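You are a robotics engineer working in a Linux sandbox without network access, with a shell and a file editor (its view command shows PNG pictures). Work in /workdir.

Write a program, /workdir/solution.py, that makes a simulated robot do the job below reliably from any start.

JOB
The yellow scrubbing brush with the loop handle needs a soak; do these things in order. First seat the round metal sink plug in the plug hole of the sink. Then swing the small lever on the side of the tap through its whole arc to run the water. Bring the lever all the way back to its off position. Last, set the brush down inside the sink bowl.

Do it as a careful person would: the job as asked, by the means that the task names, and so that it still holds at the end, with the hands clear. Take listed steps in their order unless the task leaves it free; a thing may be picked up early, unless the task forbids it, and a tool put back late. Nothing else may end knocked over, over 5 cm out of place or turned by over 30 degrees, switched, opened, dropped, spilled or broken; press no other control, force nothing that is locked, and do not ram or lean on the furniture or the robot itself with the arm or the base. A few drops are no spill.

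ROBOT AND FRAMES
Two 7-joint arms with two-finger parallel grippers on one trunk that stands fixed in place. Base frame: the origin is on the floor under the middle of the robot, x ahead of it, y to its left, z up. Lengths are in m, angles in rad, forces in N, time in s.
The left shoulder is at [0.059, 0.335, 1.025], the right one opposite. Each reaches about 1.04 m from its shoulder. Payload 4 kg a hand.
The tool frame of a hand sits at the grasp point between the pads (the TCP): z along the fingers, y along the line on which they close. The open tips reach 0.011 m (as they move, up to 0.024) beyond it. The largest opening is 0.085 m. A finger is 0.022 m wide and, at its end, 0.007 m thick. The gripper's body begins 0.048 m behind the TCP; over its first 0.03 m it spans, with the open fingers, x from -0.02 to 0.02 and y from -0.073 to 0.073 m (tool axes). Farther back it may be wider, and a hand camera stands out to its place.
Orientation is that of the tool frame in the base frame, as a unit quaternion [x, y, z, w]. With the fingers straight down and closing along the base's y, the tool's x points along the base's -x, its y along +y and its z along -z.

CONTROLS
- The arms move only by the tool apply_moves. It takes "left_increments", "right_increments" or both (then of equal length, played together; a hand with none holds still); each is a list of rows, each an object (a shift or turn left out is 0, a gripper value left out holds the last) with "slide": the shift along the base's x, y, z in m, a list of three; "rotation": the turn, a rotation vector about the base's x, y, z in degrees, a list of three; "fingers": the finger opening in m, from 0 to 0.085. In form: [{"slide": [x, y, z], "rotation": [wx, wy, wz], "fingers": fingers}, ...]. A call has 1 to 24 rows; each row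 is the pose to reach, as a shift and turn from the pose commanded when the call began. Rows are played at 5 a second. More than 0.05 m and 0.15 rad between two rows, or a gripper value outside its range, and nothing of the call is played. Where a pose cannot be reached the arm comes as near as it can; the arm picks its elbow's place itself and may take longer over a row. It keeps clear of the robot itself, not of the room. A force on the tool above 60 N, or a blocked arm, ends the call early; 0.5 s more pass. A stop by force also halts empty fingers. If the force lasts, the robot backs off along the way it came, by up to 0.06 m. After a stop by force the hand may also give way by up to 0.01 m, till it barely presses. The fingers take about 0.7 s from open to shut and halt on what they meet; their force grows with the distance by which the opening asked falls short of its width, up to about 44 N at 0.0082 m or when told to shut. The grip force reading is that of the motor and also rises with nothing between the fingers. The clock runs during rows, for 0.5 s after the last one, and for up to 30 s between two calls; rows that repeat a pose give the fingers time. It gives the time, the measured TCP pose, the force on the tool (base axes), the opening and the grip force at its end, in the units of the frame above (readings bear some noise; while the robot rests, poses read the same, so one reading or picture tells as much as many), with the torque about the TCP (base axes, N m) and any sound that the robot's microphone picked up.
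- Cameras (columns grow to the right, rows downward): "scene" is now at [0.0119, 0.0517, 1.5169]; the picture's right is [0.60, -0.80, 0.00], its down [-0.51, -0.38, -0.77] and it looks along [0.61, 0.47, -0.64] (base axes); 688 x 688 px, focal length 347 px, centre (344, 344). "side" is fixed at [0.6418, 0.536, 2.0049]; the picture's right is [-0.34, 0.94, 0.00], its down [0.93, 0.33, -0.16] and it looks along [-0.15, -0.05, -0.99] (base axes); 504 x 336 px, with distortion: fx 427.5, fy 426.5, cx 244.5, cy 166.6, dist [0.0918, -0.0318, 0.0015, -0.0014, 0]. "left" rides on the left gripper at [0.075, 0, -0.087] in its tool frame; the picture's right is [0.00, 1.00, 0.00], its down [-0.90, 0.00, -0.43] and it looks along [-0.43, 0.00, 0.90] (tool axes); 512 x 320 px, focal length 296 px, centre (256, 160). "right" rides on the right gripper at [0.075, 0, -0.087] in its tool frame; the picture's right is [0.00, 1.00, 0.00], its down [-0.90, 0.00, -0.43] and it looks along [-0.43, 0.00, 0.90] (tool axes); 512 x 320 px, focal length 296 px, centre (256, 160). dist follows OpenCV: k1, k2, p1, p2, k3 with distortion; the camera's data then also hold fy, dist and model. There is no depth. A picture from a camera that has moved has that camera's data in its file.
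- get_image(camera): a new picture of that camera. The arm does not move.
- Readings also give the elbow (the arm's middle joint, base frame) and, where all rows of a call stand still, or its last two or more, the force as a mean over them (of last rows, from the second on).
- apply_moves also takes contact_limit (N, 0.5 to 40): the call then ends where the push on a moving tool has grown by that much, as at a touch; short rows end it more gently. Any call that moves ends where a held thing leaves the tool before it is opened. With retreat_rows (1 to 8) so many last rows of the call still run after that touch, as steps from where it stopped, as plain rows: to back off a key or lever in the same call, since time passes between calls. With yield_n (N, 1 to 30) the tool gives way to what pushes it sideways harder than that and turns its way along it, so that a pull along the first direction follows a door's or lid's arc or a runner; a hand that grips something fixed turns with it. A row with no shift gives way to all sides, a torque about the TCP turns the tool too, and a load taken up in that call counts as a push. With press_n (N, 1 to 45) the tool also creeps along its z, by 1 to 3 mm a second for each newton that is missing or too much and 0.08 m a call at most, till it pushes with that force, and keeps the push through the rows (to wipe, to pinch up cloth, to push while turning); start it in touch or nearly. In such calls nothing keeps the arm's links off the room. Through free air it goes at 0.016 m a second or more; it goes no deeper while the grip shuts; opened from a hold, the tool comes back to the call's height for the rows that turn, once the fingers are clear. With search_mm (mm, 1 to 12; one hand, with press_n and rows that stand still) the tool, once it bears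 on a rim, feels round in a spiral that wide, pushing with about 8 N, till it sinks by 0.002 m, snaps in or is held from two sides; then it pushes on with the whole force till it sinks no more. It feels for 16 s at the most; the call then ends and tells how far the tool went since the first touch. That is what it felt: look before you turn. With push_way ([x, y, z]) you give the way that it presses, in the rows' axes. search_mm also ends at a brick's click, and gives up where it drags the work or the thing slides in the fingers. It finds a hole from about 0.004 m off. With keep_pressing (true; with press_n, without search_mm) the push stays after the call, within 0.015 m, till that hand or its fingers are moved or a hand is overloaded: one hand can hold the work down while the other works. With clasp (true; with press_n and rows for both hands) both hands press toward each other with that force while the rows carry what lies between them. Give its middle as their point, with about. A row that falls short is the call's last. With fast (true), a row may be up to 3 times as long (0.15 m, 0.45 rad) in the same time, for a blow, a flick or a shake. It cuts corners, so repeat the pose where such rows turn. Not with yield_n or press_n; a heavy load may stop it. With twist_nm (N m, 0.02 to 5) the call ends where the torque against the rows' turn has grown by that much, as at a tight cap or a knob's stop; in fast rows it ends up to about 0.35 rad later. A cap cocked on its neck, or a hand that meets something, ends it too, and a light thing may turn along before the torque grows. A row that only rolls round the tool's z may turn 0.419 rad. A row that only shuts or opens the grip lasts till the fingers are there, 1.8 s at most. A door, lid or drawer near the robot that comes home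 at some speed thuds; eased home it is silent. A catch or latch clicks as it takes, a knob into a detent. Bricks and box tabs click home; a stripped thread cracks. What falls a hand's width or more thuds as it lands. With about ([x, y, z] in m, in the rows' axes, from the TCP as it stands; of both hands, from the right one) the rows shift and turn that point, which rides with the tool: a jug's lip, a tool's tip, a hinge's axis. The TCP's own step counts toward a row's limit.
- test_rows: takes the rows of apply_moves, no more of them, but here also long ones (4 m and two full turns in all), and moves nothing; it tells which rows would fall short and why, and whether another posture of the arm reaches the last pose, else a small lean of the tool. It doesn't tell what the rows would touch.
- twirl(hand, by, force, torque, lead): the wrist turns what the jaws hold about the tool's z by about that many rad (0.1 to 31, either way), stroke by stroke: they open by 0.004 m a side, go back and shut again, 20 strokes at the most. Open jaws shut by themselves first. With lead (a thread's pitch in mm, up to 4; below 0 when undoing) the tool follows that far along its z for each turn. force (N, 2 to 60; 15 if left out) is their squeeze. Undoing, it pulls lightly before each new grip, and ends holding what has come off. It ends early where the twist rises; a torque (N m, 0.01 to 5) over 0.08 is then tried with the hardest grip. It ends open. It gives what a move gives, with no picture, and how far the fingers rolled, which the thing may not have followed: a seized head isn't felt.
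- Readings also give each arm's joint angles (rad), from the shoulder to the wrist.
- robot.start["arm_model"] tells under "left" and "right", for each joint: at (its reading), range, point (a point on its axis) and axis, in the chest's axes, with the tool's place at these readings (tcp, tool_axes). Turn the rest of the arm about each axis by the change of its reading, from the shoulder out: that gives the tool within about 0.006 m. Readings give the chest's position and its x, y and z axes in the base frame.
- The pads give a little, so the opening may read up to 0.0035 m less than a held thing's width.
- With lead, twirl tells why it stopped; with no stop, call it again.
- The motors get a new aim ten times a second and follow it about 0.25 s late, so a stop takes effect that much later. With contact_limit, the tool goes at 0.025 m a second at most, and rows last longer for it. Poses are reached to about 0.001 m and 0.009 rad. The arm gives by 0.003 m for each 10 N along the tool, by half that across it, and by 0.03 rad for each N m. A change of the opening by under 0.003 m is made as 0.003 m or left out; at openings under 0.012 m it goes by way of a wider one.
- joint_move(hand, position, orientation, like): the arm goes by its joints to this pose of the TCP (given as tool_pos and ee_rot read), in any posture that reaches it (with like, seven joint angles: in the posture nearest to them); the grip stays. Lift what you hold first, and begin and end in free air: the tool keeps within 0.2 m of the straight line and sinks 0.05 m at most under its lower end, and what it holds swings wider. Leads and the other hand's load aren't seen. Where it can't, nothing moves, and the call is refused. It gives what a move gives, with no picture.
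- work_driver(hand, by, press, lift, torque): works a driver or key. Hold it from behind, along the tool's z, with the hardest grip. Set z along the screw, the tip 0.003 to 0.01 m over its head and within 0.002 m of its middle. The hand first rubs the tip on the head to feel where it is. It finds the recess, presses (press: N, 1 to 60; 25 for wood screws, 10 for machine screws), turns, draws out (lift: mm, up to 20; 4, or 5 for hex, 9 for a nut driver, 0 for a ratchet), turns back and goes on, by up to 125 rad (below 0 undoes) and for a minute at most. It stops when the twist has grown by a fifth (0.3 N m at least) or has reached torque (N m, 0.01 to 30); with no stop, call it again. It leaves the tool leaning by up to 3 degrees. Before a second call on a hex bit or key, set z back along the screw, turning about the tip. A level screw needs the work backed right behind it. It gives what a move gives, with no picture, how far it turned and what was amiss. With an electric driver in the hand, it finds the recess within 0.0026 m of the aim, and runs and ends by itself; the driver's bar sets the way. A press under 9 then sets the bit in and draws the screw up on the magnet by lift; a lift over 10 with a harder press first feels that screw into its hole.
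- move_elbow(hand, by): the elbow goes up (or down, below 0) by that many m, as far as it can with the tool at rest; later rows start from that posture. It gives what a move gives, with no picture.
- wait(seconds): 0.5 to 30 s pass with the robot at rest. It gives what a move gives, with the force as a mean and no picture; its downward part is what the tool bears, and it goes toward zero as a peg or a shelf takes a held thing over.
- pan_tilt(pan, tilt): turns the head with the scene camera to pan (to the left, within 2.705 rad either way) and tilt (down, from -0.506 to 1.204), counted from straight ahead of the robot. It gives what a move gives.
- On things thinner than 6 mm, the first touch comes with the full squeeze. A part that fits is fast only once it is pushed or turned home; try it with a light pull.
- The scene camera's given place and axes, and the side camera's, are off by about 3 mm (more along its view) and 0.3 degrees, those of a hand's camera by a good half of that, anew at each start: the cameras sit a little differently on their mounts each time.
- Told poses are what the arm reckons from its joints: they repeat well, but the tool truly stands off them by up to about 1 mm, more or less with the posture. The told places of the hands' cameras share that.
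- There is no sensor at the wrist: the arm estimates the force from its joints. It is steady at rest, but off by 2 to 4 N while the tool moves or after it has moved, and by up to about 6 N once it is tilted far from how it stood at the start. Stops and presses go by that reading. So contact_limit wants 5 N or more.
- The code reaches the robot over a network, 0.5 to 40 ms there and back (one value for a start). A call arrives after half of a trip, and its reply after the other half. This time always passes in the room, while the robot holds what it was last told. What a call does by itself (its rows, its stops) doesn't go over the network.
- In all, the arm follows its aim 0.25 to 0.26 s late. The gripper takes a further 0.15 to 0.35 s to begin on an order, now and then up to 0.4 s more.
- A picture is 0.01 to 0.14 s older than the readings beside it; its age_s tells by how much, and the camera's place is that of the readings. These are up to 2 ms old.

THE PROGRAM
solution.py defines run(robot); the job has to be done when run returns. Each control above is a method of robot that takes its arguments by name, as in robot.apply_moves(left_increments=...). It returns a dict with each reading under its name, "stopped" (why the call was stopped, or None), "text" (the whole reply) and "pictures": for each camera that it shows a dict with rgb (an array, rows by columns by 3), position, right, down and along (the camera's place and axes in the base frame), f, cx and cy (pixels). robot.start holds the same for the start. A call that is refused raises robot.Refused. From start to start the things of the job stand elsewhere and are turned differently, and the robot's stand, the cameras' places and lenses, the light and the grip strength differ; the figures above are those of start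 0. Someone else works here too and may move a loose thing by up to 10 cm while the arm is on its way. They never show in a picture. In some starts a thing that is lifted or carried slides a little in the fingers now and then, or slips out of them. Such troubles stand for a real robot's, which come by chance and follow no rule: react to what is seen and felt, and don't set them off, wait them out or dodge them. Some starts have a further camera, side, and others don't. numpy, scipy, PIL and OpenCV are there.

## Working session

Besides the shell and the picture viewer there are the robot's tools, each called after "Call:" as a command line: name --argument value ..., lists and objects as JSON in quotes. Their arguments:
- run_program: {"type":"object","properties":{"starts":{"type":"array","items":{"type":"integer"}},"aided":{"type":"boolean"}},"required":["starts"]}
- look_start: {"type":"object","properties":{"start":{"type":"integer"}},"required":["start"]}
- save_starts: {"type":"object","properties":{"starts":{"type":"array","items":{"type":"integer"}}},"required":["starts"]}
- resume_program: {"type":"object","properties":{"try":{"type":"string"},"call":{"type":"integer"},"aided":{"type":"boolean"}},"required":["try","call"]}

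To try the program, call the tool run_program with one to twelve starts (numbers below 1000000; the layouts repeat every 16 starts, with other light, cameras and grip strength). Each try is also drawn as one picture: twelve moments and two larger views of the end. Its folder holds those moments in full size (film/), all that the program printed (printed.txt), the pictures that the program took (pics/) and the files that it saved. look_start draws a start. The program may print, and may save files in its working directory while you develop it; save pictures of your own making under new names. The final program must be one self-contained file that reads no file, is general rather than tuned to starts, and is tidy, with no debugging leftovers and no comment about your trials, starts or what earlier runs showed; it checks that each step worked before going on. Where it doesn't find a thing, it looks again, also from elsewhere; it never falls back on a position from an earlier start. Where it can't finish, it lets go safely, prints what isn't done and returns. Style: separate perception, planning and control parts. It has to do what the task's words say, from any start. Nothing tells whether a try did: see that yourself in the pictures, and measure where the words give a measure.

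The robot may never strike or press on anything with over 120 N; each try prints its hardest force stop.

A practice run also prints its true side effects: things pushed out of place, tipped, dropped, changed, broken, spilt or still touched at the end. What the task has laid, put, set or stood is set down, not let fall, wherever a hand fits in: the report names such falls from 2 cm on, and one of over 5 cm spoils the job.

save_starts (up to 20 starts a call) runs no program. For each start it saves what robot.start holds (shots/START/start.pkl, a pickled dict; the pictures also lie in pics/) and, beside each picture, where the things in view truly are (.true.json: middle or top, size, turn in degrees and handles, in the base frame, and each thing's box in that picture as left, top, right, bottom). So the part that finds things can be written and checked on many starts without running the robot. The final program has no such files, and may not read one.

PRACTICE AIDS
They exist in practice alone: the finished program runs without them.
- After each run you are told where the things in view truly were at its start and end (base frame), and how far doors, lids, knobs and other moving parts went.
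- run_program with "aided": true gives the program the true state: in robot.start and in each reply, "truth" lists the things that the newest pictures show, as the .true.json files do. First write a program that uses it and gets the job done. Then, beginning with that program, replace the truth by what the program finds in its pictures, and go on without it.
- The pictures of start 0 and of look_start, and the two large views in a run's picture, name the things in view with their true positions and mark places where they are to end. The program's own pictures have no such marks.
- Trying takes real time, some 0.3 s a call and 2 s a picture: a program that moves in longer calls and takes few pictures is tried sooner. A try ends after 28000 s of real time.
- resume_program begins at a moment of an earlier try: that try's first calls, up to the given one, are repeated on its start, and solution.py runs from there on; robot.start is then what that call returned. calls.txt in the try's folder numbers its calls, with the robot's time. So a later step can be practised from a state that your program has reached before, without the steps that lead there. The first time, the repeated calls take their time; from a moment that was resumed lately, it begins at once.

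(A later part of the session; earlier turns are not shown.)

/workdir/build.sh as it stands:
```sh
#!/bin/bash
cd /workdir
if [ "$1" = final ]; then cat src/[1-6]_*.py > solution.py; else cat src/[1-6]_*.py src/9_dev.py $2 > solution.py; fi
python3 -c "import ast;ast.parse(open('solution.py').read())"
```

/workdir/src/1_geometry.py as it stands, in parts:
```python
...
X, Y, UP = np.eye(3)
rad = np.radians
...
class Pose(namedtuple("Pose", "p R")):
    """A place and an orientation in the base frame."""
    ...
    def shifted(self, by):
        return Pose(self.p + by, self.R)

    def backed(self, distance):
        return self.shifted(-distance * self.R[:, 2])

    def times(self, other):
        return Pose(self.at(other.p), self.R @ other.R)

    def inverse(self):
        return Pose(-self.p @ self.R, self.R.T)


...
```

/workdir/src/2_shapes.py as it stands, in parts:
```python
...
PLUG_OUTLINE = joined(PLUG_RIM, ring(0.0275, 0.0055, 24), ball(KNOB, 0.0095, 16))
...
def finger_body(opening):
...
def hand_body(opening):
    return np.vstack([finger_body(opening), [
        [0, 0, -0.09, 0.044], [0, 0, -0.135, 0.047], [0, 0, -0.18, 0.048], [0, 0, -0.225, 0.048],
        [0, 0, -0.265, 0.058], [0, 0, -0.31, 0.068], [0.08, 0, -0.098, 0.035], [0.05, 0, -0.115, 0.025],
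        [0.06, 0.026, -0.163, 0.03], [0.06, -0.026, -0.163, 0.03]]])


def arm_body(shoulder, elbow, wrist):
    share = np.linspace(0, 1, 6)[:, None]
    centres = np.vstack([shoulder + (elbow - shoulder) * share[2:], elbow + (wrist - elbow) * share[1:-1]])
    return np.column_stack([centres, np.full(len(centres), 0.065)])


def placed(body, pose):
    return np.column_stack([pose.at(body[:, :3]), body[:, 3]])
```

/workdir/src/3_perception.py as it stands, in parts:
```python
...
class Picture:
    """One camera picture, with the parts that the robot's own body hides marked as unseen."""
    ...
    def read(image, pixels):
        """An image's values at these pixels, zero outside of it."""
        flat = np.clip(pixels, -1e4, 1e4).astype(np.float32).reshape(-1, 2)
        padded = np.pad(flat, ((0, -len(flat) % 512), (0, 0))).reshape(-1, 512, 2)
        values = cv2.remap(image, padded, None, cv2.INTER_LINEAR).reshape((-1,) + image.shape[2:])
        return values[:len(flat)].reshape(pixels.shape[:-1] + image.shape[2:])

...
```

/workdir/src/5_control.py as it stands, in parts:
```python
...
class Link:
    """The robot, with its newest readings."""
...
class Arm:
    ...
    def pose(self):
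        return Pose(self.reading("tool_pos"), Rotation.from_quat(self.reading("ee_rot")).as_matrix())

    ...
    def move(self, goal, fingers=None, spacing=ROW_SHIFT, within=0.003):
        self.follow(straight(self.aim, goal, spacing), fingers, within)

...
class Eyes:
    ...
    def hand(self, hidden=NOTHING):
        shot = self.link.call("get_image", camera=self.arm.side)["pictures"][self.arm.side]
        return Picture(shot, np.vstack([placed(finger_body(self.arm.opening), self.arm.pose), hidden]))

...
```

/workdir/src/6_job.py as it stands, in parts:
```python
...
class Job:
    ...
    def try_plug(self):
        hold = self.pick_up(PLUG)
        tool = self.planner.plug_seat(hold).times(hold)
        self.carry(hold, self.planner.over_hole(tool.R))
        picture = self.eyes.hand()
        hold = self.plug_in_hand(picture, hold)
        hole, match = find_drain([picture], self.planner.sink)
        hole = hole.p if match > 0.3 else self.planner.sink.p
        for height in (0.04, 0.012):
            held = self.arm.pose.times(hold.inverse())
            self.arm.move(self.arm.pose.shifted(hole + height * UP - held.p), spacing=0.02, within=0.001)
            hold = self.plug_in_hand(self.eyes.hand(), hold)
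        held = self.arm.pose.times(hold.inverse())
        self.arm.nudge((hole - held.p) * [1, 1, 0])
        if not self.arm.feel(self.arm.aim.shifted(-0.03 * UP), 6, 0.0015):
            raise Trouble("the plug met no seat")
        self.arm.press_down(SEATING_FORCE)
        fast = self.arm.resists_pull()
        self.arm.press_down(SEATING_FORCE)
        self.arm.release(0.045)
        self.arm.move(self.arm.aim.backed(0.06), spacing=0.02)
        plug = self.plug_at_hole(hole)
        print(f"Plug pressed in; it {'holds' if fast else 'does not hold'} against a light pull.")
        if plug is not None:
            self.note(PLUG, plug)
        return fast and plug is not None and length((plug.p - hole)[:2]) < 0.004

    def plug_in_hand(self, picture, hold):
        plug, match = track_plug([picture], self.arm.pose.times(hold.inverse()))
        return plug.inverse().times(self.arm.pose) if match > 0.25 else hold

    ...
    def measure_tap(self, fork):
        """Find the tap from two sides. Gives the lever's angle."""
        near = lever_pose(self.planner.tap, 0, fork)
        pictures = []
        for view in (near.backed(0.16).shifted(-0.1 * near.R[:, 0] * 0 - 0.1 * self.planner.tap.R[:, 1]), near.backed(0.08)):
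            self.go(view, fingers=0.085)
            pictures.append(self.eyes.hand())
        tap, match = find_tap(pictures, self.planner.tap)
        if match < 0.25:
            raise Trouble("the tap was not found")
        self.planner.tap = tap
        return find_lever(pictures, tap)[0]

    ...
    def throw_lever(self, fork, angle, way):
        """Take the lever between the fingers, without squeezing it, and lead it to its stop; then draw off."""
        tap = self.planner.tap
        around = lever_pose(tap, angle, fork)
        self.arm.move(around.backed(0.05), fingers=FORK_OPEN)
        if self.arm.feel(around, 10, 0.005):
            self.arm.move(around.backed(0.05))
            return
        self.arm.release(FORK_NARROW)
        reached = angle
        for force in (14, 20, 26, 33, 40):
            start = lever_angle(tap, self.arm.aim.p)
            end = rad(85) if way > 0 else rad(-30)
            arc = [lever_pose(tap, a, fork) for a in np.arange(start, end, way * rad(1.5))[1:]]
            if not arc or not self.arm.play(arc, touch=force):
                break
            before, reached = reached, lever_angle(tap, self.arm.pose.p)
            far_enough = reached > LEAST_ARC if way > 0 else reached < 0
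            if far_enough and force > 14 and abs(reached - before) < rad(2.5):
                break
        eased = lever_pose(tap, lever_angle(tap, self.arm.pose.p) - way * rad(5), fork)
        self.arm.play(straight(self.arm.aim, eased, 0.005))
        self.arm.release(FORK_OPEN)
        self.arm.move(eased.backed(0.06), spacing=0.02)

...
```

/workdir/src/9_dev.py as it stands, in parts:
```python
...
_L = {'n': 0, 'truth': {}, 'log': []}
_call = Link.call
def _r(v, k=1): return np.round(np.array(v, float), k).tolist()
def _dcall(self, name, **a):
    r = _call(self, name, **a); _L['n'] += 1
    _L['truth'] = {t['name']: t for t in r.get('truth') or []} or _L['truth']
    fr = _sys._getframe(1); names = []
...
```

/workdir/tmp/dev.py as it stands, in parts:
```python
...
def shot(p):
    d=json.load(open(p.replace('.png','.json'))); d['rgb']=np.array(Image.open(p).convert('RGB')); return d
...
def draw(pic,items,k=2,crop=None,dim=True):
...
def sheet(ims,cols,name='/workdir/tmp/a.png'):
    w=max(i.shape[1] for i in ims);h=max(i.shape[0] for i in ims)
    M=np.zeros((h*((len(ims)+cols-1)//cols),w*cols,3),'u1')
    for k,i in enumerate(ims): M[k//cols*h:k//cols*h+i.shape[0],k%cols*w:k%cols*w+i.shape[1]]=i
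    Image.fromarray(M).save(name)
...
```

```bash
cd /workdir && cut -c1-230 runs/007_start0/printed.txt | head -150
```

```text
  [1] t3.9 swing_aside<survey [0.3589, 0.4542, 1.1574] F[-0.5, 2.3, 0.9] op0.0853 q[-0.2, 0.0, 0.2, 1.5, -0.0, 1.6, -2.7] e1.4449  
  [2] t6.3 swing_aside<survey [0.1061, 0.6615, 1.225] F[-0.8, -0.3, 0.9] op0.0853 q[-0.7, 0.1, 0.8, 1.2, -0.1, 1.9, -2.7] e1.444  
  [3] pic 1 scene survey<_run_code
    = find_sink [0.4025, 0.7619, 0.7255] ypr[-44.8, 0.0, 0.0] m=0.70 ERR [4.5, -4.1, -14.5] yaw -45.0 tilt None (1.2s)
    = find_spout 19.0 m=0.53 true 20.0 (0.0s)
  [4] t10.1 go<measure_sink<survey [0.2401, 0.6841, 1.1454] F[-0.4, 0.1, 0.0] op0.0853 q[-0.7, 0.1, 0.7, 1.5, -0.3, 1.5, -1.9] e1.443  
  [5] pic 2 left measure_sink<survey
  [6] t12.5 go<measure_sink<survey [0.381, 0.5713, 1.0852] F[0.4, 0.5, -0.6] op0.0853 q[-0.3, 0.0, 0.4, 1.7, -0.1, 1.1, -2.8] e1.445  
  [7] pic 3 left measure_sink<survey
    = refine_sink [0.395, 0.7633, 0.7374] ypr[-44.6, 0.0, 0.0] m=0.76 ERR [-3.0, -2.7, -2.6] yaw -45.0 tilt None (0.1s)
    find_plugs others [0.55, 0.21, 0.15, 0.13]    = find_plugs [0.5583, 0.4247, 0.9074] ypr[0.0, 0.0, 0.0] m=0.55 ERR [-2.7, -8.3, -2.1] yaw -93.0 tilt 0 (0.8s)
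    find_brushes others [0.79, 0.79, 0.79, 0.78]    = find_brushes [0.6821, 0.1115, 0.9074] ypr[-12.3, 0.0, 0.0] m=0.86 ERR [2.1, -8.5, -2.6] yaw -15.0 tilt 0 (0.4s)
  [8] t16.0 go<approach<pick_up [0.5284, 0.4384, 1.0503] F[-1.1, -0.2, 1.3] op0.0853 q[-0.2, 0.3, 0.2, 1.6, -0.3, 1.1, -2.2] e1.429  
  [9] pic 4 left approach<pick_up<try_plug
    find_plugs others [0.35, 0.35, 0.33, 0.32]    = find_plugs [0.5609, 0.434, 0.9074] ypr[0.0, 0.0, 0.0] m=0.72 ERR [-0.1, 1.0, -2.1] yaw -93.0 tilt 0 (0.3s)
  [10] t18.0 approach<pick_up [0.5444, 0.4413, 0.9976] F[0.4, 1.2, 0.6] op0.0453 q[-0.2, 0.4, 0.2, 1.6, -0.3, 1.0, -2.2] e1.419  
  [11] pic 5 left approach<pick_up<try_plug
    find_plugs others [0.33, 0.29, 0.28, 0.28]    = find_plugs [0.5617, 0.4334, 0.9074] ypr[0.0, 0.0, 0.0] m=0.77 ERR [0.7, 0.4, -2.1] yaw -93.0 tilt 0 (0.3s)
  [12] t19.0 approach<pick_up [0.5458, 0.4412, 0.9977] F[-0.3, 0.6, -0.7] op0.0453 q[-0.2, 0.4, 0.2, 1.6, -0.3, 1.0, -2.2] e1.4192  
  [13] t21.7 feel<approach<pick_up<try_plug [0.5582, 0.4348, 0.9441] F[-0.8, 1.4, 0.0] op0.0453 q[-0.2, 0.4, 0.2, 1.7, -0.3, 0.9, -2.2] e1.406  
  [14] pic 6 left still_there<approach<pick_up<try_plug
    = track_plug [0.5608, 0.4338, 0.9095] ypr[0.0, 0.0, 0.0] m=0.62 ERR [-0.2, 0.8, -0.0] yaw -93.0 tilt 0 (0.1s)
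  [15] t22.9 grip<pick_up<try_plug [0.5582, 0.4346, 0.9443] F[-1.1, 1.4, -0.1] op0.0201 q[-0.2, 0.4, 0.2, 1.7, -0.3, 0.9, -2.2] e1.4059  
  [16] t24.0 pick_up<try_plug [0.5587, 0.4348, 0.9842] F[-1.4, 0.9, -0.7] op0.0201 q[-0.2, 0.4, 0.1, 1.6, -0.3, 1.0, -2.2] e1.4128  
  [17] t27.7 go<carry<try_plug [0.4008, 0.7643, 0.8847] F[0.2, -0.1, -1.4] op0.0201 q[-0.8, 0.6, 0.3, 1.6, -0.5, 0.8, -1.9] e1.366  
  [18] pic 7 left try_plug<seat_plug
    = track_plug [0.402, 0.7653, 0.8502] ypr[35.3, -0.2, 0.1] m=0.51 ERR [-3.0, 0.2, -0.3] yaw -57.0 tilt 0 (0.1s)
    = find_drain [0.3984, 0.7664, 0.7322] ypr[-44.6, 0.0, 0.0] m=1.01 ERR [0.4, 0.4, -7.8] yaw -45.0 tilt None (0.1s)
  [19] t29.2 try_plug [0.3964, 0.766, 0.8066] F[-0.8, 0.8, 1.3] op0.0201 q[-0.9, 0.7, 0.3, 1.7, -0.6, 0.7, -1.8] e1.3349  
  [20] pic 8 left try_plug<seat_plug
    = track_plug [0.3989, 0.7669, 0.7719] ypr[35.4, -0.2, 0.1] m=0.74 ERR [-1.1, -0.1, -0.6] yaw -57.0 tilt 0 (0.1s)
  [21] t30.2 try_plug [0.3959, 0.7655, 0.7789] F[0.5, 1.5, 0.4] op0.0201 q[-0.9, 0.8, 0.2, 1.7, -0.7, 0.6, -1.7] e1.3211  
  [22] pic 9 left try_plug<seat_plug
    = track_plug [0.3906, 0.7652, 0.7423] ypr[35.3, -0.1, 0.2] m=0.48 ERR [-9.4, -0.9, -2.2] yaw -58.0 tilt 0 (0.1s)
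  [23] t31.6 nudge<try_plug<seat_plug [0.4033, 0.767, 0.7787] F[-0.9, -0.2, 0.1] op0.0201 q[-0.9, 0.8, 0.2, 1.7, -0.7, 0.6, -1.8] e1.318  
  [24] t33.5 feel<try_plug<seat_plug [0.4038, 0.7671, 0.7747] F[-0.4, 1.1, 1.3] op0.0201 q[-0.9, 0.8, 0.2, 1.7, -0.7, 0.6, -1.8] e1.3159 STOP stopped in row 7 (left hand): the force on the tool changed by as much as was asked; the
  [25] t35.6 nudge<press_down<try_plug [0.404, 0.7673, 0.7745] F[-4.3, -4.0, 23.5] op0.0201 q[-0.9, 0.8, 0.2, 1.7, -0.7, 0.6, -1.7] e1.3161  
  [26] t37.3 nudge<press_down<try_plug [0.4045, 0.7676, 0.773] F[-7.5, -10.4, 40.2] op0.0201 q[-0.9, 0.8, 0.2, 1.7, -0.7, 0.6, -1.7] e1.3149  
  [27] t38.2 nudge<press_down<try_plug [0.4045, 0.7675, 0.7729] F[-7.9, -10.8, 43.5] op0.0201 q[-0.9, 0.8, 0.2, 1.7, -0.7, 0.6, -1.7] e1.3149  
  [28] t39.9 nudge<press_down<try_plug [0.4042, 0.7672, 0.773] F[1.0, 0.0, 2.4] op0.0201 q[-0.9, 0.8, 0.2, 1.7, -0.7, 0.6, -1.7] e1.3162  
  [29] t40.8 nudge<resists_pull<try_plug [0.4033, 0.7662, 0.7761] F[-0.1, 0.1, -0.4] op0.0201 q[-0.9, 0.8, 0.2, 1.7, -0.7, 0.6, -1.8] e1.318  
  [30] t41.7 nudge<resists_pull<try_plug [0.4036, 0.7667, 0.7731] F[-0.5, -0.6, 1.1] op0.0201 q[-0.9, 0.8, 0.2, 1.7, -0.7, 0.6, -1.7] e1.3161  
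  [31] t43.8 nudge<press_down<try_plug [0.4035, 0.7669, 0.773] F[-5.0, -6.4, 24.1] op0.0201 q[-0.9, 0.8, 0.2, 1.7, -0.7, 0.6, -1.7] e1.315  
  [32] t45.5 nudge<press_down<try_plug [0.4035, 0.7669, 0.773] F[-9.0, -11.4, 42.7] op0.0201 q[-0.9, 0.8, 0.2, 1.7, -0.7, 0.6, -1.7] e1.315  
  [33] t47.2 nudge<press_down<try_plug [0.4034, 0.767, 0.773] F[0.7, -0.3, 0.9] op0.0201 q[-0.9, 0.8, 0.2, 1.7, -0.7, 0.6, -1.7] e1.3161  
  [34] t48.5 release<try_plug<seat_plug [0.4034, 0.767, 0.773] F[0.6, 0.1, -0.1] op0.0453 q[-0.9, 0.8, 0.2, 1.7, -0.7, 0.6, -1.7] e1.3161  
  [35] t49.8 try_plug [0.3878, 0.7629, 0.8302] F[0.2, 0.2, 0.7] op0.0453 q[-0.8, 0.7, 0.3, 1.7, -0.6, 0.7, -1.8] e1.3489  
  [36] pic 10 left plug_at_hole<try_plug<seat_plug
    = track_plug [0.406, 0.768, 0.7387] ypr[0.0, 0.0, 0.0] m=0.73 ERR [-1.0, 0.0, -0.8] yaw -59.0 tilt 0 (0.1s)
Plug pressed in; it does not hold against a light pull.
  [37] t51.3 go<approach<pick_up [0.3747, 0.7587, 0.8817] F[-0.3, 0.7, 0.1] op0.0853 q[-0.8, 0.6, 0.4, 1.7, -0.6, 0.8, -1.9] e1.374  
  [38] pic 11 left approach<pick_up<try_plug
    find_plugs others [0.47, 0.47, 0.47, 0.47]    = find_plugs [0.4058, 0.768, 0.7374] ypr[0.0, 0.0, 0.0] m=0.48 ERR [-1.2, 0.0, -2.1] yaw -59.0 tilt 0 (0.3s)
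  [39] t53.0 approach<pick_up [0.3879, 0.7627, 0.827] F[0.1, 0.0, -0.3] op0.0453 q[-0.8, 0.7, 0.3, 1.7, -0.6, 0.7, -1.9] e1.3479  
  [40] pic 12 left approach<pick_up<try_plug
    find_plugs others [0.38, 0.08, 0.07, 0.04]    = find_plugs [0.4066, 0.7683, 0.7374] ypr[0.0, 0.0, 0.0] m=0.38 ERR [-0.4, 0.3, -2.1] yaw -59.0 tilt 0 (0.3s)
  [41] t54.0 approach<pick_up [0.3889, 0.7634, 0.827] F[0.3, 0.2, 1.0] op0.0453 q[-0.8, 0.7, 0.3, 1.7, -0.6, 0.7, -1.9] e1.3481  
  [42] t56.6 feel<approach<pick_up<try_plug [0.4023, 0.7673, 0.7739] F[-0.6, 0.2, 1.2] op0.0453 q[-0.8, 0.8, 0.3, 1.7, -0.7, 0.6, -1.8] e1.3172  
  [43] pic 13 left still_there<approach<pick_up<try_plug
    = track_plug [0.4056, 0.7679, 0.7395] ypr[0.0, 0.0, 0.0] m=0.52 ERR [-1.4, -0.1, -0.0] yaw -59.0 tilt 0 (0.1s)
  [44] t58.5 grip<pick_up<try_plug [0.4024, 0.7672, 0.7736] F[0.0, -0.4, 1.8] op0.0201 q[-0.8, 0.8, 0.3, 1.7, -0.7, 0.6, -1.8] e1.3172  
  [45] t59.6 pick_up<try_plug [0.4033, 0.7669, 0.8141] F[-1.4, -0.2, -1.3] op0.0201 q[-0.8, 0.7, 0.3, 1.7, -0.7, 0.7, -1.9] e1.3359  
  [46] t60.8 go<carry<try_plug [0.4013, 0.7642, 0.8836] F[1.7, 0.9, 0.3] op0.0201 q[-0.8, 0.6, 0.4, 1.6, -0.6, 0.8, -1.9] e1.364  
  [47] pic 14 left try_plug<seat_plug
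    = track_plug [0.4028, 0.7654, 0.8499] ypr[-5.8, 0.1, 0.2] m=0.53 ERR [-2.2, 0.3, -0.6] yaw -65.0 tilt 0 (0.1s)
    = find_drain [0.3982, 0.7667, 0.7323] ypr[-44.6, 0.0, 0.0] m=1.00 ERR [0.2, 0.7, -7.7] yaw -45.0 tilt None (0.1s)
  [48] t62.3 try_plug [0.3962, 0.7658, 0.8048] F[0.4, 1.5, 0.3] op0.0201 q[-0.8, 0.7, 0.3, 1.7, -0.7, 0.7, -1.8] e1.333  
  [49] t63.0 try_plug [0.3971, 0.7648, 0.806] F[0.4, -0.3, -0.4] op0.0201 q[-0.8, 0.7, 0.3, 1.7, -0.6, 0.7, -1.8] e1.3341  
  [50] pic 15 left try_plug<seat_plug
    = track_plug [0.3999, 0.7663, 0.7725] ypr[-5.8, 0.1, 0.2] m=0.63 ERR [-1.0, 0.3, 0.0] yaw -64.0 tilt 0 (0.1s)
  [51] t64.0 try_plug [0.3954, 0.7652, 0.7786] F[0.7, 0.6, 0.2] op0.0201 q[-0.9, 0.8, 0.3, 1.7, -0.7, 0.6, -1.7] e1.3199  
  [52] pic 16 left try_plug<seat_plug
    = track_plug [0.3959, 0.7659, 0.7455] ypr[-5.8, 0.1, 0.0] m=0.52 ERR [-3.1, -0.1, 0.0] yaw -64.0 tilt 0 (0.1s)
  [53] t64.9 nudge<try_plug<seat_plug [0.3985, 0.7655, 0.7785] F[0.2, 1.1, 0.1] op0.0201 q[-0.9, 0.8, 0.3, 1.7, -0.7, 0.6, -1.7] e1.319  
  [54] t66.6 feel<try_plug<seat_plug [0.3985, 0.7662, 0.7752] F[0.7, -0.2, 1.0] op0.0201 q[-0.9, 0.8, 0.3, 1.7, -0.7, 0.6, -1.7] e1.3178 STOP stopped in row 6 (left hand): the force on the tool changed by as much as was asked; the
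  [55] t68.7 nudge<press_down<try_plug [0.3984, 0.7665, 0.7735] F[-3.2, -2.8, 20.0] op0.0201 q[-0.9, 0.8, 0.2, 1.7, -0.7, 0.6, -1.7] e1.3161  
  [56] t70.6 nudge<press_down<try_plug [0.3984, 0.7666, 0.7732] F[-8.6, -8.6, 41.5] op0.0201 q[-0.9, 0.8, 0.2, 1.7, -0.7, 0.6, -1.7] e1.3161  
  [57] t72.3 nudge<press_down<try_plug [0.3987, 0.7666, 0.7732] F[1.1, 3.4, 0.1] op0.0201 q[-0.9, 0.8, 0.3, 1.7, -0.7, 0.6, -1.7] e1.316  
  [58] t73.2 nudge<resists_pull<try_plug [0.3986, 0.7662, 0.7734] F[2.5, 4.2, -6.5] op0.0201 q[-0.8, 0.8, 0.3, 1.7, -0.7, 0.6, -1.7] e1.3161  
  [59] t74.1 nudge<resists_pull<try_plug [0.3986, 0.7661, 0.7735] F[0.5, 0.6, -1.2] op0.0201 q[-0.8, 0.8, 0.3, 1.7, -0.7, 0.6, -1.7] e1.3161  
  [60] t76.2 nudge<press_down<try_plug [0.3985, 0.7664, 0.7731] F[-4.8, -4.3, 23.4] op0.0201 q[-0.9, 0.8, 0.3, 1.7, -0.7, 0.6, -1.7] e1.3151  
  [61] t77.9 nudge<press_down<try_plug [0.3984, 0.7664, 0.7731] F[-8.3, -8.6, 39.6] op0.0201 q[-0.9, 0.8, 0.2, 1.7, -0.7, 0.6, -1.7] e1.3151  
  [62] t79.4 nudge<press_down<try_plug [0.3985, 0.7664, 0.7731] F[0.4, 2.9, -0.4] op0.0201 q[-0.9, 0.8, 0.3, 1.7, -0.7, 0.6, -1.7] e1.3158  
  [63] t80.5 release<try_plug<seat_plug [0.3982, 0.7651, 0.7726] F[-0.4, 1.0, 0.4] op0.0453 q[-0.9, 0.8, 0.3, 1.7, -0.7, 0.6, -1.7] e1.3158  
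  [64] t81.8 try_plug [0.3834, 0.7625, 0.8318] F[0.4, 0.5, -0.5] op0.0453 q[-0.8, 0.7, 0.3, 1.7, -0.6, 0.7, -1.8] e1.35  
  [65] pic 17 left plug_at_hole<try_plug<seat_plug
    = track_plug [0.4005, 0.7674, 0.7389] ypr[0.0, 0.0, 0.0] m=0.68 ERR [-1.5, 0.4, -0.6] yaw -64.0 tilt 0 (0.1s)
Plug pressed in; it holds against a light pull.
  [66] t86.0 go<measure_tap<run_water [0.3723, 0.6337, 1.1093] F[1.1, 0.0, 0.9] op0.0853 q[-0.3, 0.3, 0.4, 1.3, 0.3, 1.5, -2.2] e1.4238  
  [67] t90.5 go<measure_tap<run_water [0.5335, 0.6467, 1.1094] F[1.2, -1.3, -0.1] op0.0853 q[0.1, 0.6, 0.3, 1.5, 1.1, 1.3, -2.3] e1.3749  
  [68] pic 18 left measure_tap<run_water
  [69] t91.8 go<measure_tap<run_water [0.595, 0.7909, 1.076] F[3.0, -1.7, -1.2] op0.0853 q[-0.2, 0.8, 0.3, 1.1, 1.0, 1.2, -2.1] e1.311  
  [70] pic 19 left measure_tap<run_water
    = find_tap [0.542, 0.9126, 0.9594] ypr[-44.6, 0.0, 0.0] m=0.52  (0.1s)
    = find_lever 1.0 m=0.65 true -0.0 (0.0s)
  [71] t93.1 throw_lever<run_water [0.5931, 0.8199, 1.0643] F[2.0, -1.6, 0.3] op0.0453 q[-0.2, 0.8, 0.3, 1.1, 1.0, 1.1, -2.1] e1.3011  
  [72] t95.6 feel<throw_lever<run_water [0.5869, 0.8656, 1.0443] F[1.7, -2.1, -0.1] op0.0453 q[-0.3, 0.9, 0.3, 1.1, 1.0, 1.0, -2.1] e1.2851  
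  [73] t96.7 release<throw_lever<run_water [0.5873, 0.8648, 1.0443] F[1.4, -1.3, 0.6] op0.0264 q[-0.3, 0.9, 0.3, 1.1, 1.0, 1.0, -2.1] e1.2851  
  [74] t101.0 throw_lever<run_water [0.5629, 0.8362, 1.0373] F[7.4, 2.1, 4.0] op0.0273 q[-0.2, 0.8, 0.3, 1.3, 1.1, 1.0, -2.2] e1.3091  
  [75] t104.8 throw_lever<run_water [0.5486, 0.8216, 1.0258] F[3.1, 0.2, 0.4] op0.0264 q[-0.2, 0.8, 0.4, 1.4, 1.2, 1.0, -2.4] e1.3151 STOP stopped in row 17 (left hand): the force on the tool changed by as much as was asked; the c
  [76] t106.8 throw_lever<run_water [0.5483, 0.8216, 1.0255] F[4.3, 1.3, 1.0] op0.0267 q[-0.2, 0.8, 0.4, 1.4, 1.2, 0.9, -2.4] e1.3161 STOP stopped in row 7 (left hand): the force on the tool changed by as much as was asked; the co
  [77] t107.7 throw_lever<run_water [0.5511, 0.8251, 1.0301] F[1.5, -0.2, -2.0] op0.0264 q[-0.2, 0.8, 0.4, 1.4, 1.2, 1.0, -2.3] e1.314  
  [78] t109.0 release<throw_lever<run_water [0.5511, 0.8251, 1.03] F[1.5, -0.2, -2.1] op0.0453 q[-0.2, 0.8, 0.4, 1.4, 1.2, 1.0, -2.3] e1.314  
  [79] t110.3 throw_lever<run_water [0.5584, 0.7708, 1.055] F[2.4, -0.6, -1.0] op0.0453 q[-0.1, 0.7, 0.3, 1.4, 1.1, 1.1, -2.3] e1.3311  
  [80] t111.7 throw_lever<run_water [0.5584, 0.7771, 1.0508] F[2.4, -1.0, 0.3] op0.0453 q[-0.1, 0.8, 0.3, 1.3, 1.1, 1.1, -2.3] e1.328  
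  [81] t112.4 read_lever<run_water [0.5563, 0.7543, 1.0537] F[2.9, -0.9, -0.9] op0.0453 q[-0.1, 0.7, 0.3, 1.4, 1.1, 1.1, -2.3] e1.334  
  [82] pic 20 left read_lever<run_water
    = find_lever 41.0 m=0.58 true 40.0 (0.0s)
Lever swung to its stop at 41 degrees.
  [83] t113.2 throw_lever<shut_lever [0.554, 0.7831, 1.0441] F[2.8, -1.4, -0.7] op0.0453 q[-0.1, 0.8, 0.3, 1.4, 1.1, 1.0, -2.3] e1.326  
  [84] t115.7 feel<throw_lever<shut_lever<run_water [0.5482, 0.8278, 1.0231] F[2.1, -2.1, -0.3] op0.0453 q[-0.2, 0.8, 0.3, 1.3, 1.1, 1.0, -2.3] e1.3121  
  [85] t117.0 release<throw_lever<shut_lever<run_water [0.549, 0.8279, 1.0234] F[4.2, 0.2, 0.2] op0.0264 q[-0.2, 0.8, 0.3, 1.3, 1.1, 1.0, -2.3] e1.3121  
  [86] t122.2 throw_lever<shut_lever<run_water [0.5772, 0.8633, 1.0452] F[-6.4, -5.3, 0.5] op0.0273 q[-0.3, 0.9, 0.3, 1.1, 1.1, 1.0, -2.1] e1.2918  
  [87] t125.5 throw_lever<shut_lever<run_water [0.5894, 0.8818, 1.0456] F[-1.3, -3.7, -1.1] op0.0267 q[-0.3, 0.9, 0.3, 1.0, 1.0, 1.0, -2.0] e1.2741 STOP stopped in row 13 (left hand): the force on the tool changed by as much as wa
  [88] t128.0 throw_lever<shut_lever<run_water [0.5909, 0.8944, 1.0437] F[-4.1, -4.3, 0.1] op0.0285 q[-0.3, 1.0, 0.3, 1.0, 1.0, 1.0, -2.0] e1.266 STOP stopped in row 10 (left hand): the force on the tool changed by as much as was 
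  [89] t130.3 throw_lever<shut_lever<run_water [0.5937, 0.8996, 1.0436] F[-2.9, -5.5, -0.6] op0.0316 q[-0.4, 1.0, 0.3, 0.9, 1.0, 1.0, -2.0] e1.2619 STOP stopped in row 9 (left hand): the force on the tool changed by as much as was
  [90] t132.4 throw_lever<shut_lever<run_water [0.5946, 0.9008, 1.0432] F[-2.1, -5.1, 0.6] op0.0332 q[-0.4, 1.0, 0.3, 0.9, 1.0, 1.1, -2.0] e1.261 STOP stopped in row 8 (left hand): the force on the tool changed by as much as was a
  [91] t133.3 throw_lever<shut_lever<run_water [0.5905, 0.8971, 1.0439] F[1.8, -1.7, -0.1] op0.0329 q[-0.4, 1.0, 0.3, 0.9, 1.0, 1.0, -2.0] e1.2661  
  [92] t134.4 release<throw_lever<shut_lever<run_water [0.5906, 0.8967, 1.044] F[2.8, -1.2, -1.0] op0.0456 q[-0.4, 1.0, 0.3, 0.9, 1.0, 1.0, -2.0] e1.2659  
  [93] t135.7 throw_lever<shut_lever [0.5978, 0.8421, 1.0689] F[2.4, -0.8, -0.9] op0.0453 q[-0.3, 0.9, 0.3, 1.0, 1.0, 1.1, -2.0] e1.2881  
  [94] t136.6 throw_lever<shut_lever [0.6093, 0.8265, 1.0653] F[2.5, -0.8, -1.2] op0.0453 q[-0.2, 0.9, 0.3, 1.0, 1.0, 1.1, -2.0] e1.2872  
  [95] t137.3 read_lever<shut_lever [0.5968, 0.7949, 1.0759] F[0.8, -2.5, -1.1] op0.0453 q[-0.2, 0.8, 0.3, 1.1, 1.0, 1.1, -2.1] e1.3079  
  [96] pic 21 left read_lever<shut_lever<run_water
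    = find_lever 0.8 m=0.64 true 0.0 (0.0s)
Lever back at 1 degrees.
  [97] t141.4 go<approach<pick_up [0.6177, 0.447, 1.0985] F[0.6, 1.7, -1.0] op0.0853 q[-0.1, 0.2, -0.1, 1.7, 0.6, 0.7, -1.2] e1.434  
  [98] t145.3 go<approach<pick_up [0.6368, 0.1217, 1.1208] F[-0.9, 0.9, 1.1] op0.0853 q[0.1, 0.6, -0.6, 0.9, 0.4, 1.4, -0.3] e1.3752  
  [99] pic 22 left approach<pick_up<try_brush
    find_brushes others [0.67, 0.67, 0.66, 0.65]    = find_brushes [0.681, 0.1193, 0.9074] ypr[-14.8, 0.0, 0.0] m=0.78 ERR [1.0, -0.7, -2.6] yaw -15.0 tilt 0 (0.6s)
  [100] t147.3 approach<pick_up [0.6586, 0.1253, 1.0391] F[0.1, 0.9, 0.6] op0.0605 q[0.1, 0.7, -0.5, 1.1, 0.4, 1.2, -0.3] e1.3612  
  [101] pic 23 left approach<pick_up<try_brush
    find_brushes others [0.66, 0.66, 0.66, 0.62]    = find_brushes [0.6817, 0.1195, 0.9074] ypr[-14.8, 0.0, 0.0] m=0.73 ERR [1.7, -0.5, -2.6] yaw -15.0 tilt 0 (0.7s)
  [102] t149.5 approach<pick_up [0.6599, 0.1253, 1.0381] F[-0.5, 1.9, -0.3] op0.0605 q[0.1, 0.7, -0.5, 1.1, 0.4, 1.2, -0.3] e1.3599  
  [103] t152.2 feel<approach<pick_up<try_brush [0.674, 0.1212, 0.985] F[0.8, 1.0, -0.1] op0.0605 q[0.1, 0.7, -0.5, 1.1, 0.5, 1.1, -0.4] e1.342  
  [104] pic 24 left still_there<approach<pick_up<try_brush
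  [105] t153.8 grip<pick_up<try_brush [0.674, 0.1211, 0.986] F[0.2, 0.7, 0.1] op0.0257 q[0.1, 0.7, -0.5, 1.1, 0.5, 1.1, -0.4] e1.3429  
  [106] t154.8 pick_up<try_brush [0.6734, 0.1208, 1.026] F[0.8, 1.0, -0.7] op0.0257 q[0.1, 0.7, -0.5, 1.0, 0.4, 1.2, -0.3] e1.3491  
  [107] pic 25 left brush_in_hand<try_brush<place_brush
    = track_brush [0.6827, 0.1173, 0.9444] ypr[-12.7, -0.0, 1.0] m=0.82 ERR [3.5, -2.4, -5.6] yaw -15.0 tilt 0 (0.2s)
  [108] t157.1 go<carry<try_brush [0.5396, 0.2698, 1.026] F[-0.3, -1.2, -0.6] op0.0257 q[-0.4, 0.3, -0.7, 1.7, 0.2, 1.0, -0.1] e1.425  
  [109] t160.6 go<carry<try_brush [0.4456, 0.4985, 1.0258] F[0.1, 0.3, -1.8] op0.0257 q[-0.4, 0.2, -0.2, 1.7, 0.3, 1.2, -1.5] e1.435  
  [110] t164.1 go<carry<try_brush [0.3888, 0.6355, 0.868] F[1.7, 1.3, -0.1] op0.0257 q[-0.5, 0.6, 0.1, 1.7, 0.3, 1.0, -2.2] e1.3721  
  [111] pic 26 left brush_in_hand<try_brush<place_brush
    = track_brush [0.3807, 0.6394, 0.7907] ypr[148.0, -0.0, 4.5] m=0.87 ERR [-2.6, 3.2, -1.5] yaw 148.0 tilt 1 (0.2s)
  [112] t165.4 try_brush [0.3872, 0.6335, 0.8332] F[1.0, 1.6, -0.4] op0.0257 q[-0.5, 0.6, 0.1, 1.8, 0.3, 0.8, -2.3] e1.366  
  [113] t168.1 feel<try_brush<place_brush [0.3876, 0.6337, 0.8183] F[0.5, 0.6, 1.5] op0.0257 q[-0.5, 0.7, 0.1, 1.8, 0.3, 0.8, -2.3] e1.3581 STOP stopped in row 11 (left hand): the force on the tool changed by as much as was asked;
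  [114] t169.2 release<try_brush<place_brush [0.3876, 0.6337, 0.8183] F[0.4, 0.5, 1.3] op0.0555 q[-0.5, 0.7, 0.1, 1.8, 0.3, 0.8, -2.3] e1.3581  
  [115] t170.3 try_brush [0.3986, 0.6202, 0.8759] F[0.7, 0.9, -0.3] op0.0555 q[-0.4, 0.6, 0.1, 1.7, 0.3, 0.9, -2.3] e1.3809  
  [116] pic 27 left try_brush<place_brush
    find_brushes others [0.78, 0.75, 0.75, 0.73]    = find_brushes [0.3824, 0.6419, 0.7374] ypr[150.5, 0.0, 0.0] m=0.85 ERR [-2.6, 0.9, -2.6] yaw 151.0 tilt 0 (0.6s)
```

View /workdir/runs/007_start0/film.png

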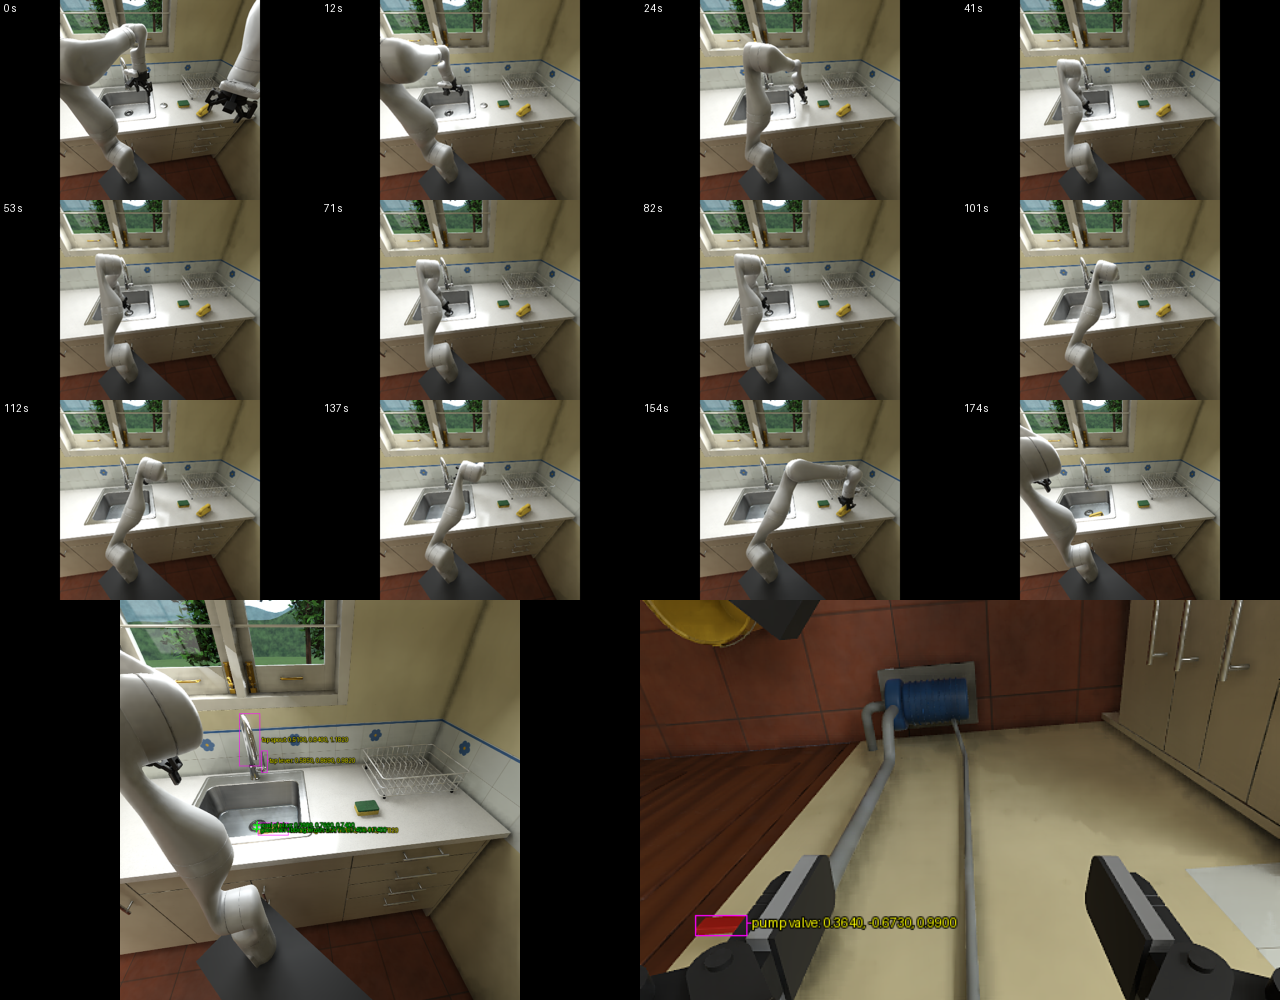

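```bash
cd /workdir && ls runs/007_start0 runs/007_start0/pics | head -80 | tr '\n' ' ' && python3 - <<'E'
import json
L=json.load(open('/workdir/runs/007_start0/log.json'))
print(L[6]['truth'])
E
cat >> tmp/dev.py <<'E'

def run_pics(d):
    """list of (Picture, logentry, truthdict, toolpose) for a run folder"""
    L=json.load(open(d+'/log.json')); fs=sorted(f for f in glob.glob(d+'/pics/*.png') if not os.path.basename(f).startswith('000_'))
    assert len(fs)==len(L),(len(fs),len(L))
    return list(zip(fs,L))
def load(f,l):
    tool=Pose(np.array(l['pos']),Rotation.from_quat(l['rot']).as_matrix())
    T={t['name']:t for t in l.get('truth') or []}
    if l['cam']=='left': body=placed(finger_body(l['opening']),tool)
    else:
        rt=Pose(np.array(l['rpos']),Rotation.from_quat(l['rrot']).as_matrix())
        body=np.vstack([placed(hand_body(l['opening']),tool),arm_body(np.array([.059,.335,1.025]),np.array(l['elbow']),tool.backed(.31).p),placed(hand_body(.085),rt),arm_body(np.array([.059,-.335,1.025]),np.array(l['relbow']),rt.backed(.31).p)])
    return Picture(shot(f),body),tool,T
E
cat > tmp/t3.py <<'E'
exec(open('/workdir/tmp/dev.py').read())
R=run_pics('/workdir/runs/007_start0'); ims=[]
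for i in (4,6,7,8,9,16):
    pic,tool,T=load(*R[i]); P=Pose(np.array(T['plug']['centre'])-[0,0,.0135],np.eye(3))
    ims.append(draw(pic,[(PLUG_OUTLINE,P,(255,0,0))],2,(120,100,400,320)))
sheet(ims,3)
E
python3 tmp/t3.py
```

```text
runs/007_start0: calls.txt film film.png log.json pics printed.txt solution.py  runs/007_start0/pics: 000_left.json 000_left.png 000_right.json 000_right.png 000_scene.json 000_scene.png 000_side.json 000_side.png 004_scene.json 004_scene.png 006_left.json 006_left.png 009_left.json 009_left.png 011_left.json 011_left.png 014_left.json 014_left.png 017_left.json 017_left.png 022_left.json 022_left.png 025_left.json 025_left.png 027_left.json 027_left.png 044_left.json 044_left.png 046_left.json 046_left.png 049_left.json 049_left.png 052_left.json 052_left.png 057_left.json 057_left.png 060_left.json 060_left.png 063_left.json 063_left.png 079_left.json 079_left.png 083_left.json 083_left.png 085_left.json 085_left.png 101_left.json 101_left.png 118_left.json 118_left.png 122_left.json 122_left.png 124_left.json 124_left.png 127_left.json 127_left.png 131_left.json 131_left.png 136_left.json 136_left.png 141_left.json 141_left.png [{'name': 'plug', 'centre': [0.405, 0.765, 0.864], 'size': [0.068, 0.068, 0.027], 'yaw': -57.0, 'tilt': 0, 'foot_top_z': [0.85, 0.878], 'handles': [[0.405, 0.765, 0.873]]}, {'name': 'kitchen sink plug hole', 'top': [0.398, 0.766, 0.74], 'size': [0.024, 0.024], 'yaw': -45.0}, {'name': 'tap lever', 'centre': [0.585, 0.869, 0.982], 'handles': [[0.589, 0.865, 1.048]], 'moves': 'turns', 'axis': [0.71, -0.71, 0.0], 'pivot': [0.576, 0.878, 0.962], 'now': -0.0, 'shut_open': [0.0, 40.0]}, {'name': 'scrubbing brush', 'centre': [0.68, 0.12, 0.952], 'size': [0.163, 0.063, 0.084], 'yaw': -15.0, 'tilt': 0, 'foot_top_z': [0.91, 0.994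], 'handles': [[0.671, 0.122, 0.985]]}, {'name': 'sink bowl inside', 'top': [0.377, 0.745, 0.74], 'size': [0.436, 0.346], 'yaw': -45.0}, {'name': 'tap spout', 'centre': [0.51, 0.84, 1.182], 'handles': [[0.463, 0.739, 1.146]], 'moves': 'turns', 'axis': [0.0, 0.0, 1.0], 'pivot': [0.543, 0.911, 1.002], 'now': 20.0, 'shut_open': [0.0, 60.0]}]
```

View /workdir/tmp/a.png

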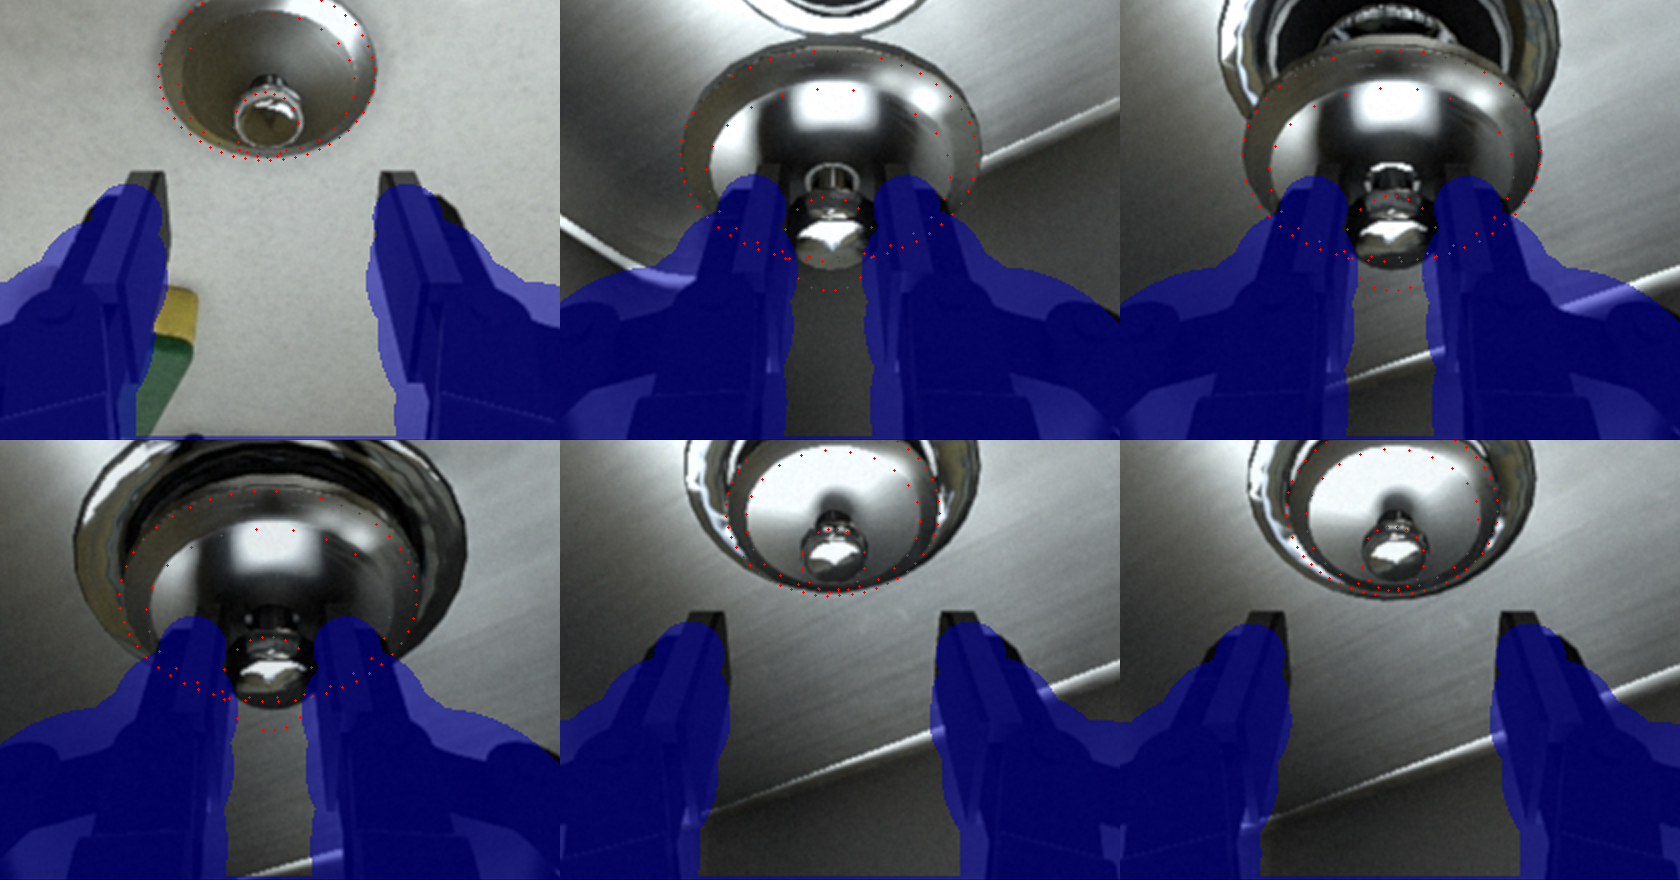

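```bash
cd /workdir && python3 - <<'E'
s=open('src/9_dev.py').read()
s=s.replace("_call = Link.call\n","_call = Link.call\n_F = open('dev.txt', 'w'); _print = print\ndef _p(*a, **k): _print(*a, **k, file=_F); _F.flush()\ndef print(*a, **k): _print(*a, **k); _p('>>>', *a, **k)\n")
head,tail=s.split("def _r(v",1)
tail=tail.replace("print(","_p(")
open('src/9_dev.py','w').write(head+"def _r(v"+tail)
s=open('src/6_job.py').read()
s=s.replace("""        for height in (0.04, 0.012):
            held = self.arm.pose.times(hold.inverse())
            self.arm.move(self.arm.pose.shifted(hole + height * UP - held.p), spacing=0.02, within=0.001)
            hold = self.plug_in_hand(self.eyes.hand(), hold)
""","""        for height in (0.05, 0.014):
            held = self.arm.pose.times(hold.inverse())
            self.arm.move(self.arm.pose.shifted(hole + height * UP - held.p), spacing=0.02, within=0.001)
            new = self.plug_in_hand(self.eyes.hand(), hold)
            if height > 0.03:
                hold = new
""")
s=s.replace("near.backed(0.16).shifted(-0.1 * near.R[:, 0] * 0 - 0.1 * self.planner.tap.R[:, 1])","near.backed(0.16).shifted(-0.1 * self.planner.tap.R[:, 1])")
s=s.replace("if far_enough and force > 14 and abs(reached - before) < rad(2.5):","if far_enough and force > 14 and (way < 0 or abs(reached - before) < rad(2.5)):")
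s=s.replace("end = rad(85) if way > 0 else rad(-30)","end = rad(85) if way > 0 else rad(-16)")
open('src/6_job.py','w').write(s)
E
./build.sh
```

```text
(no output)
```

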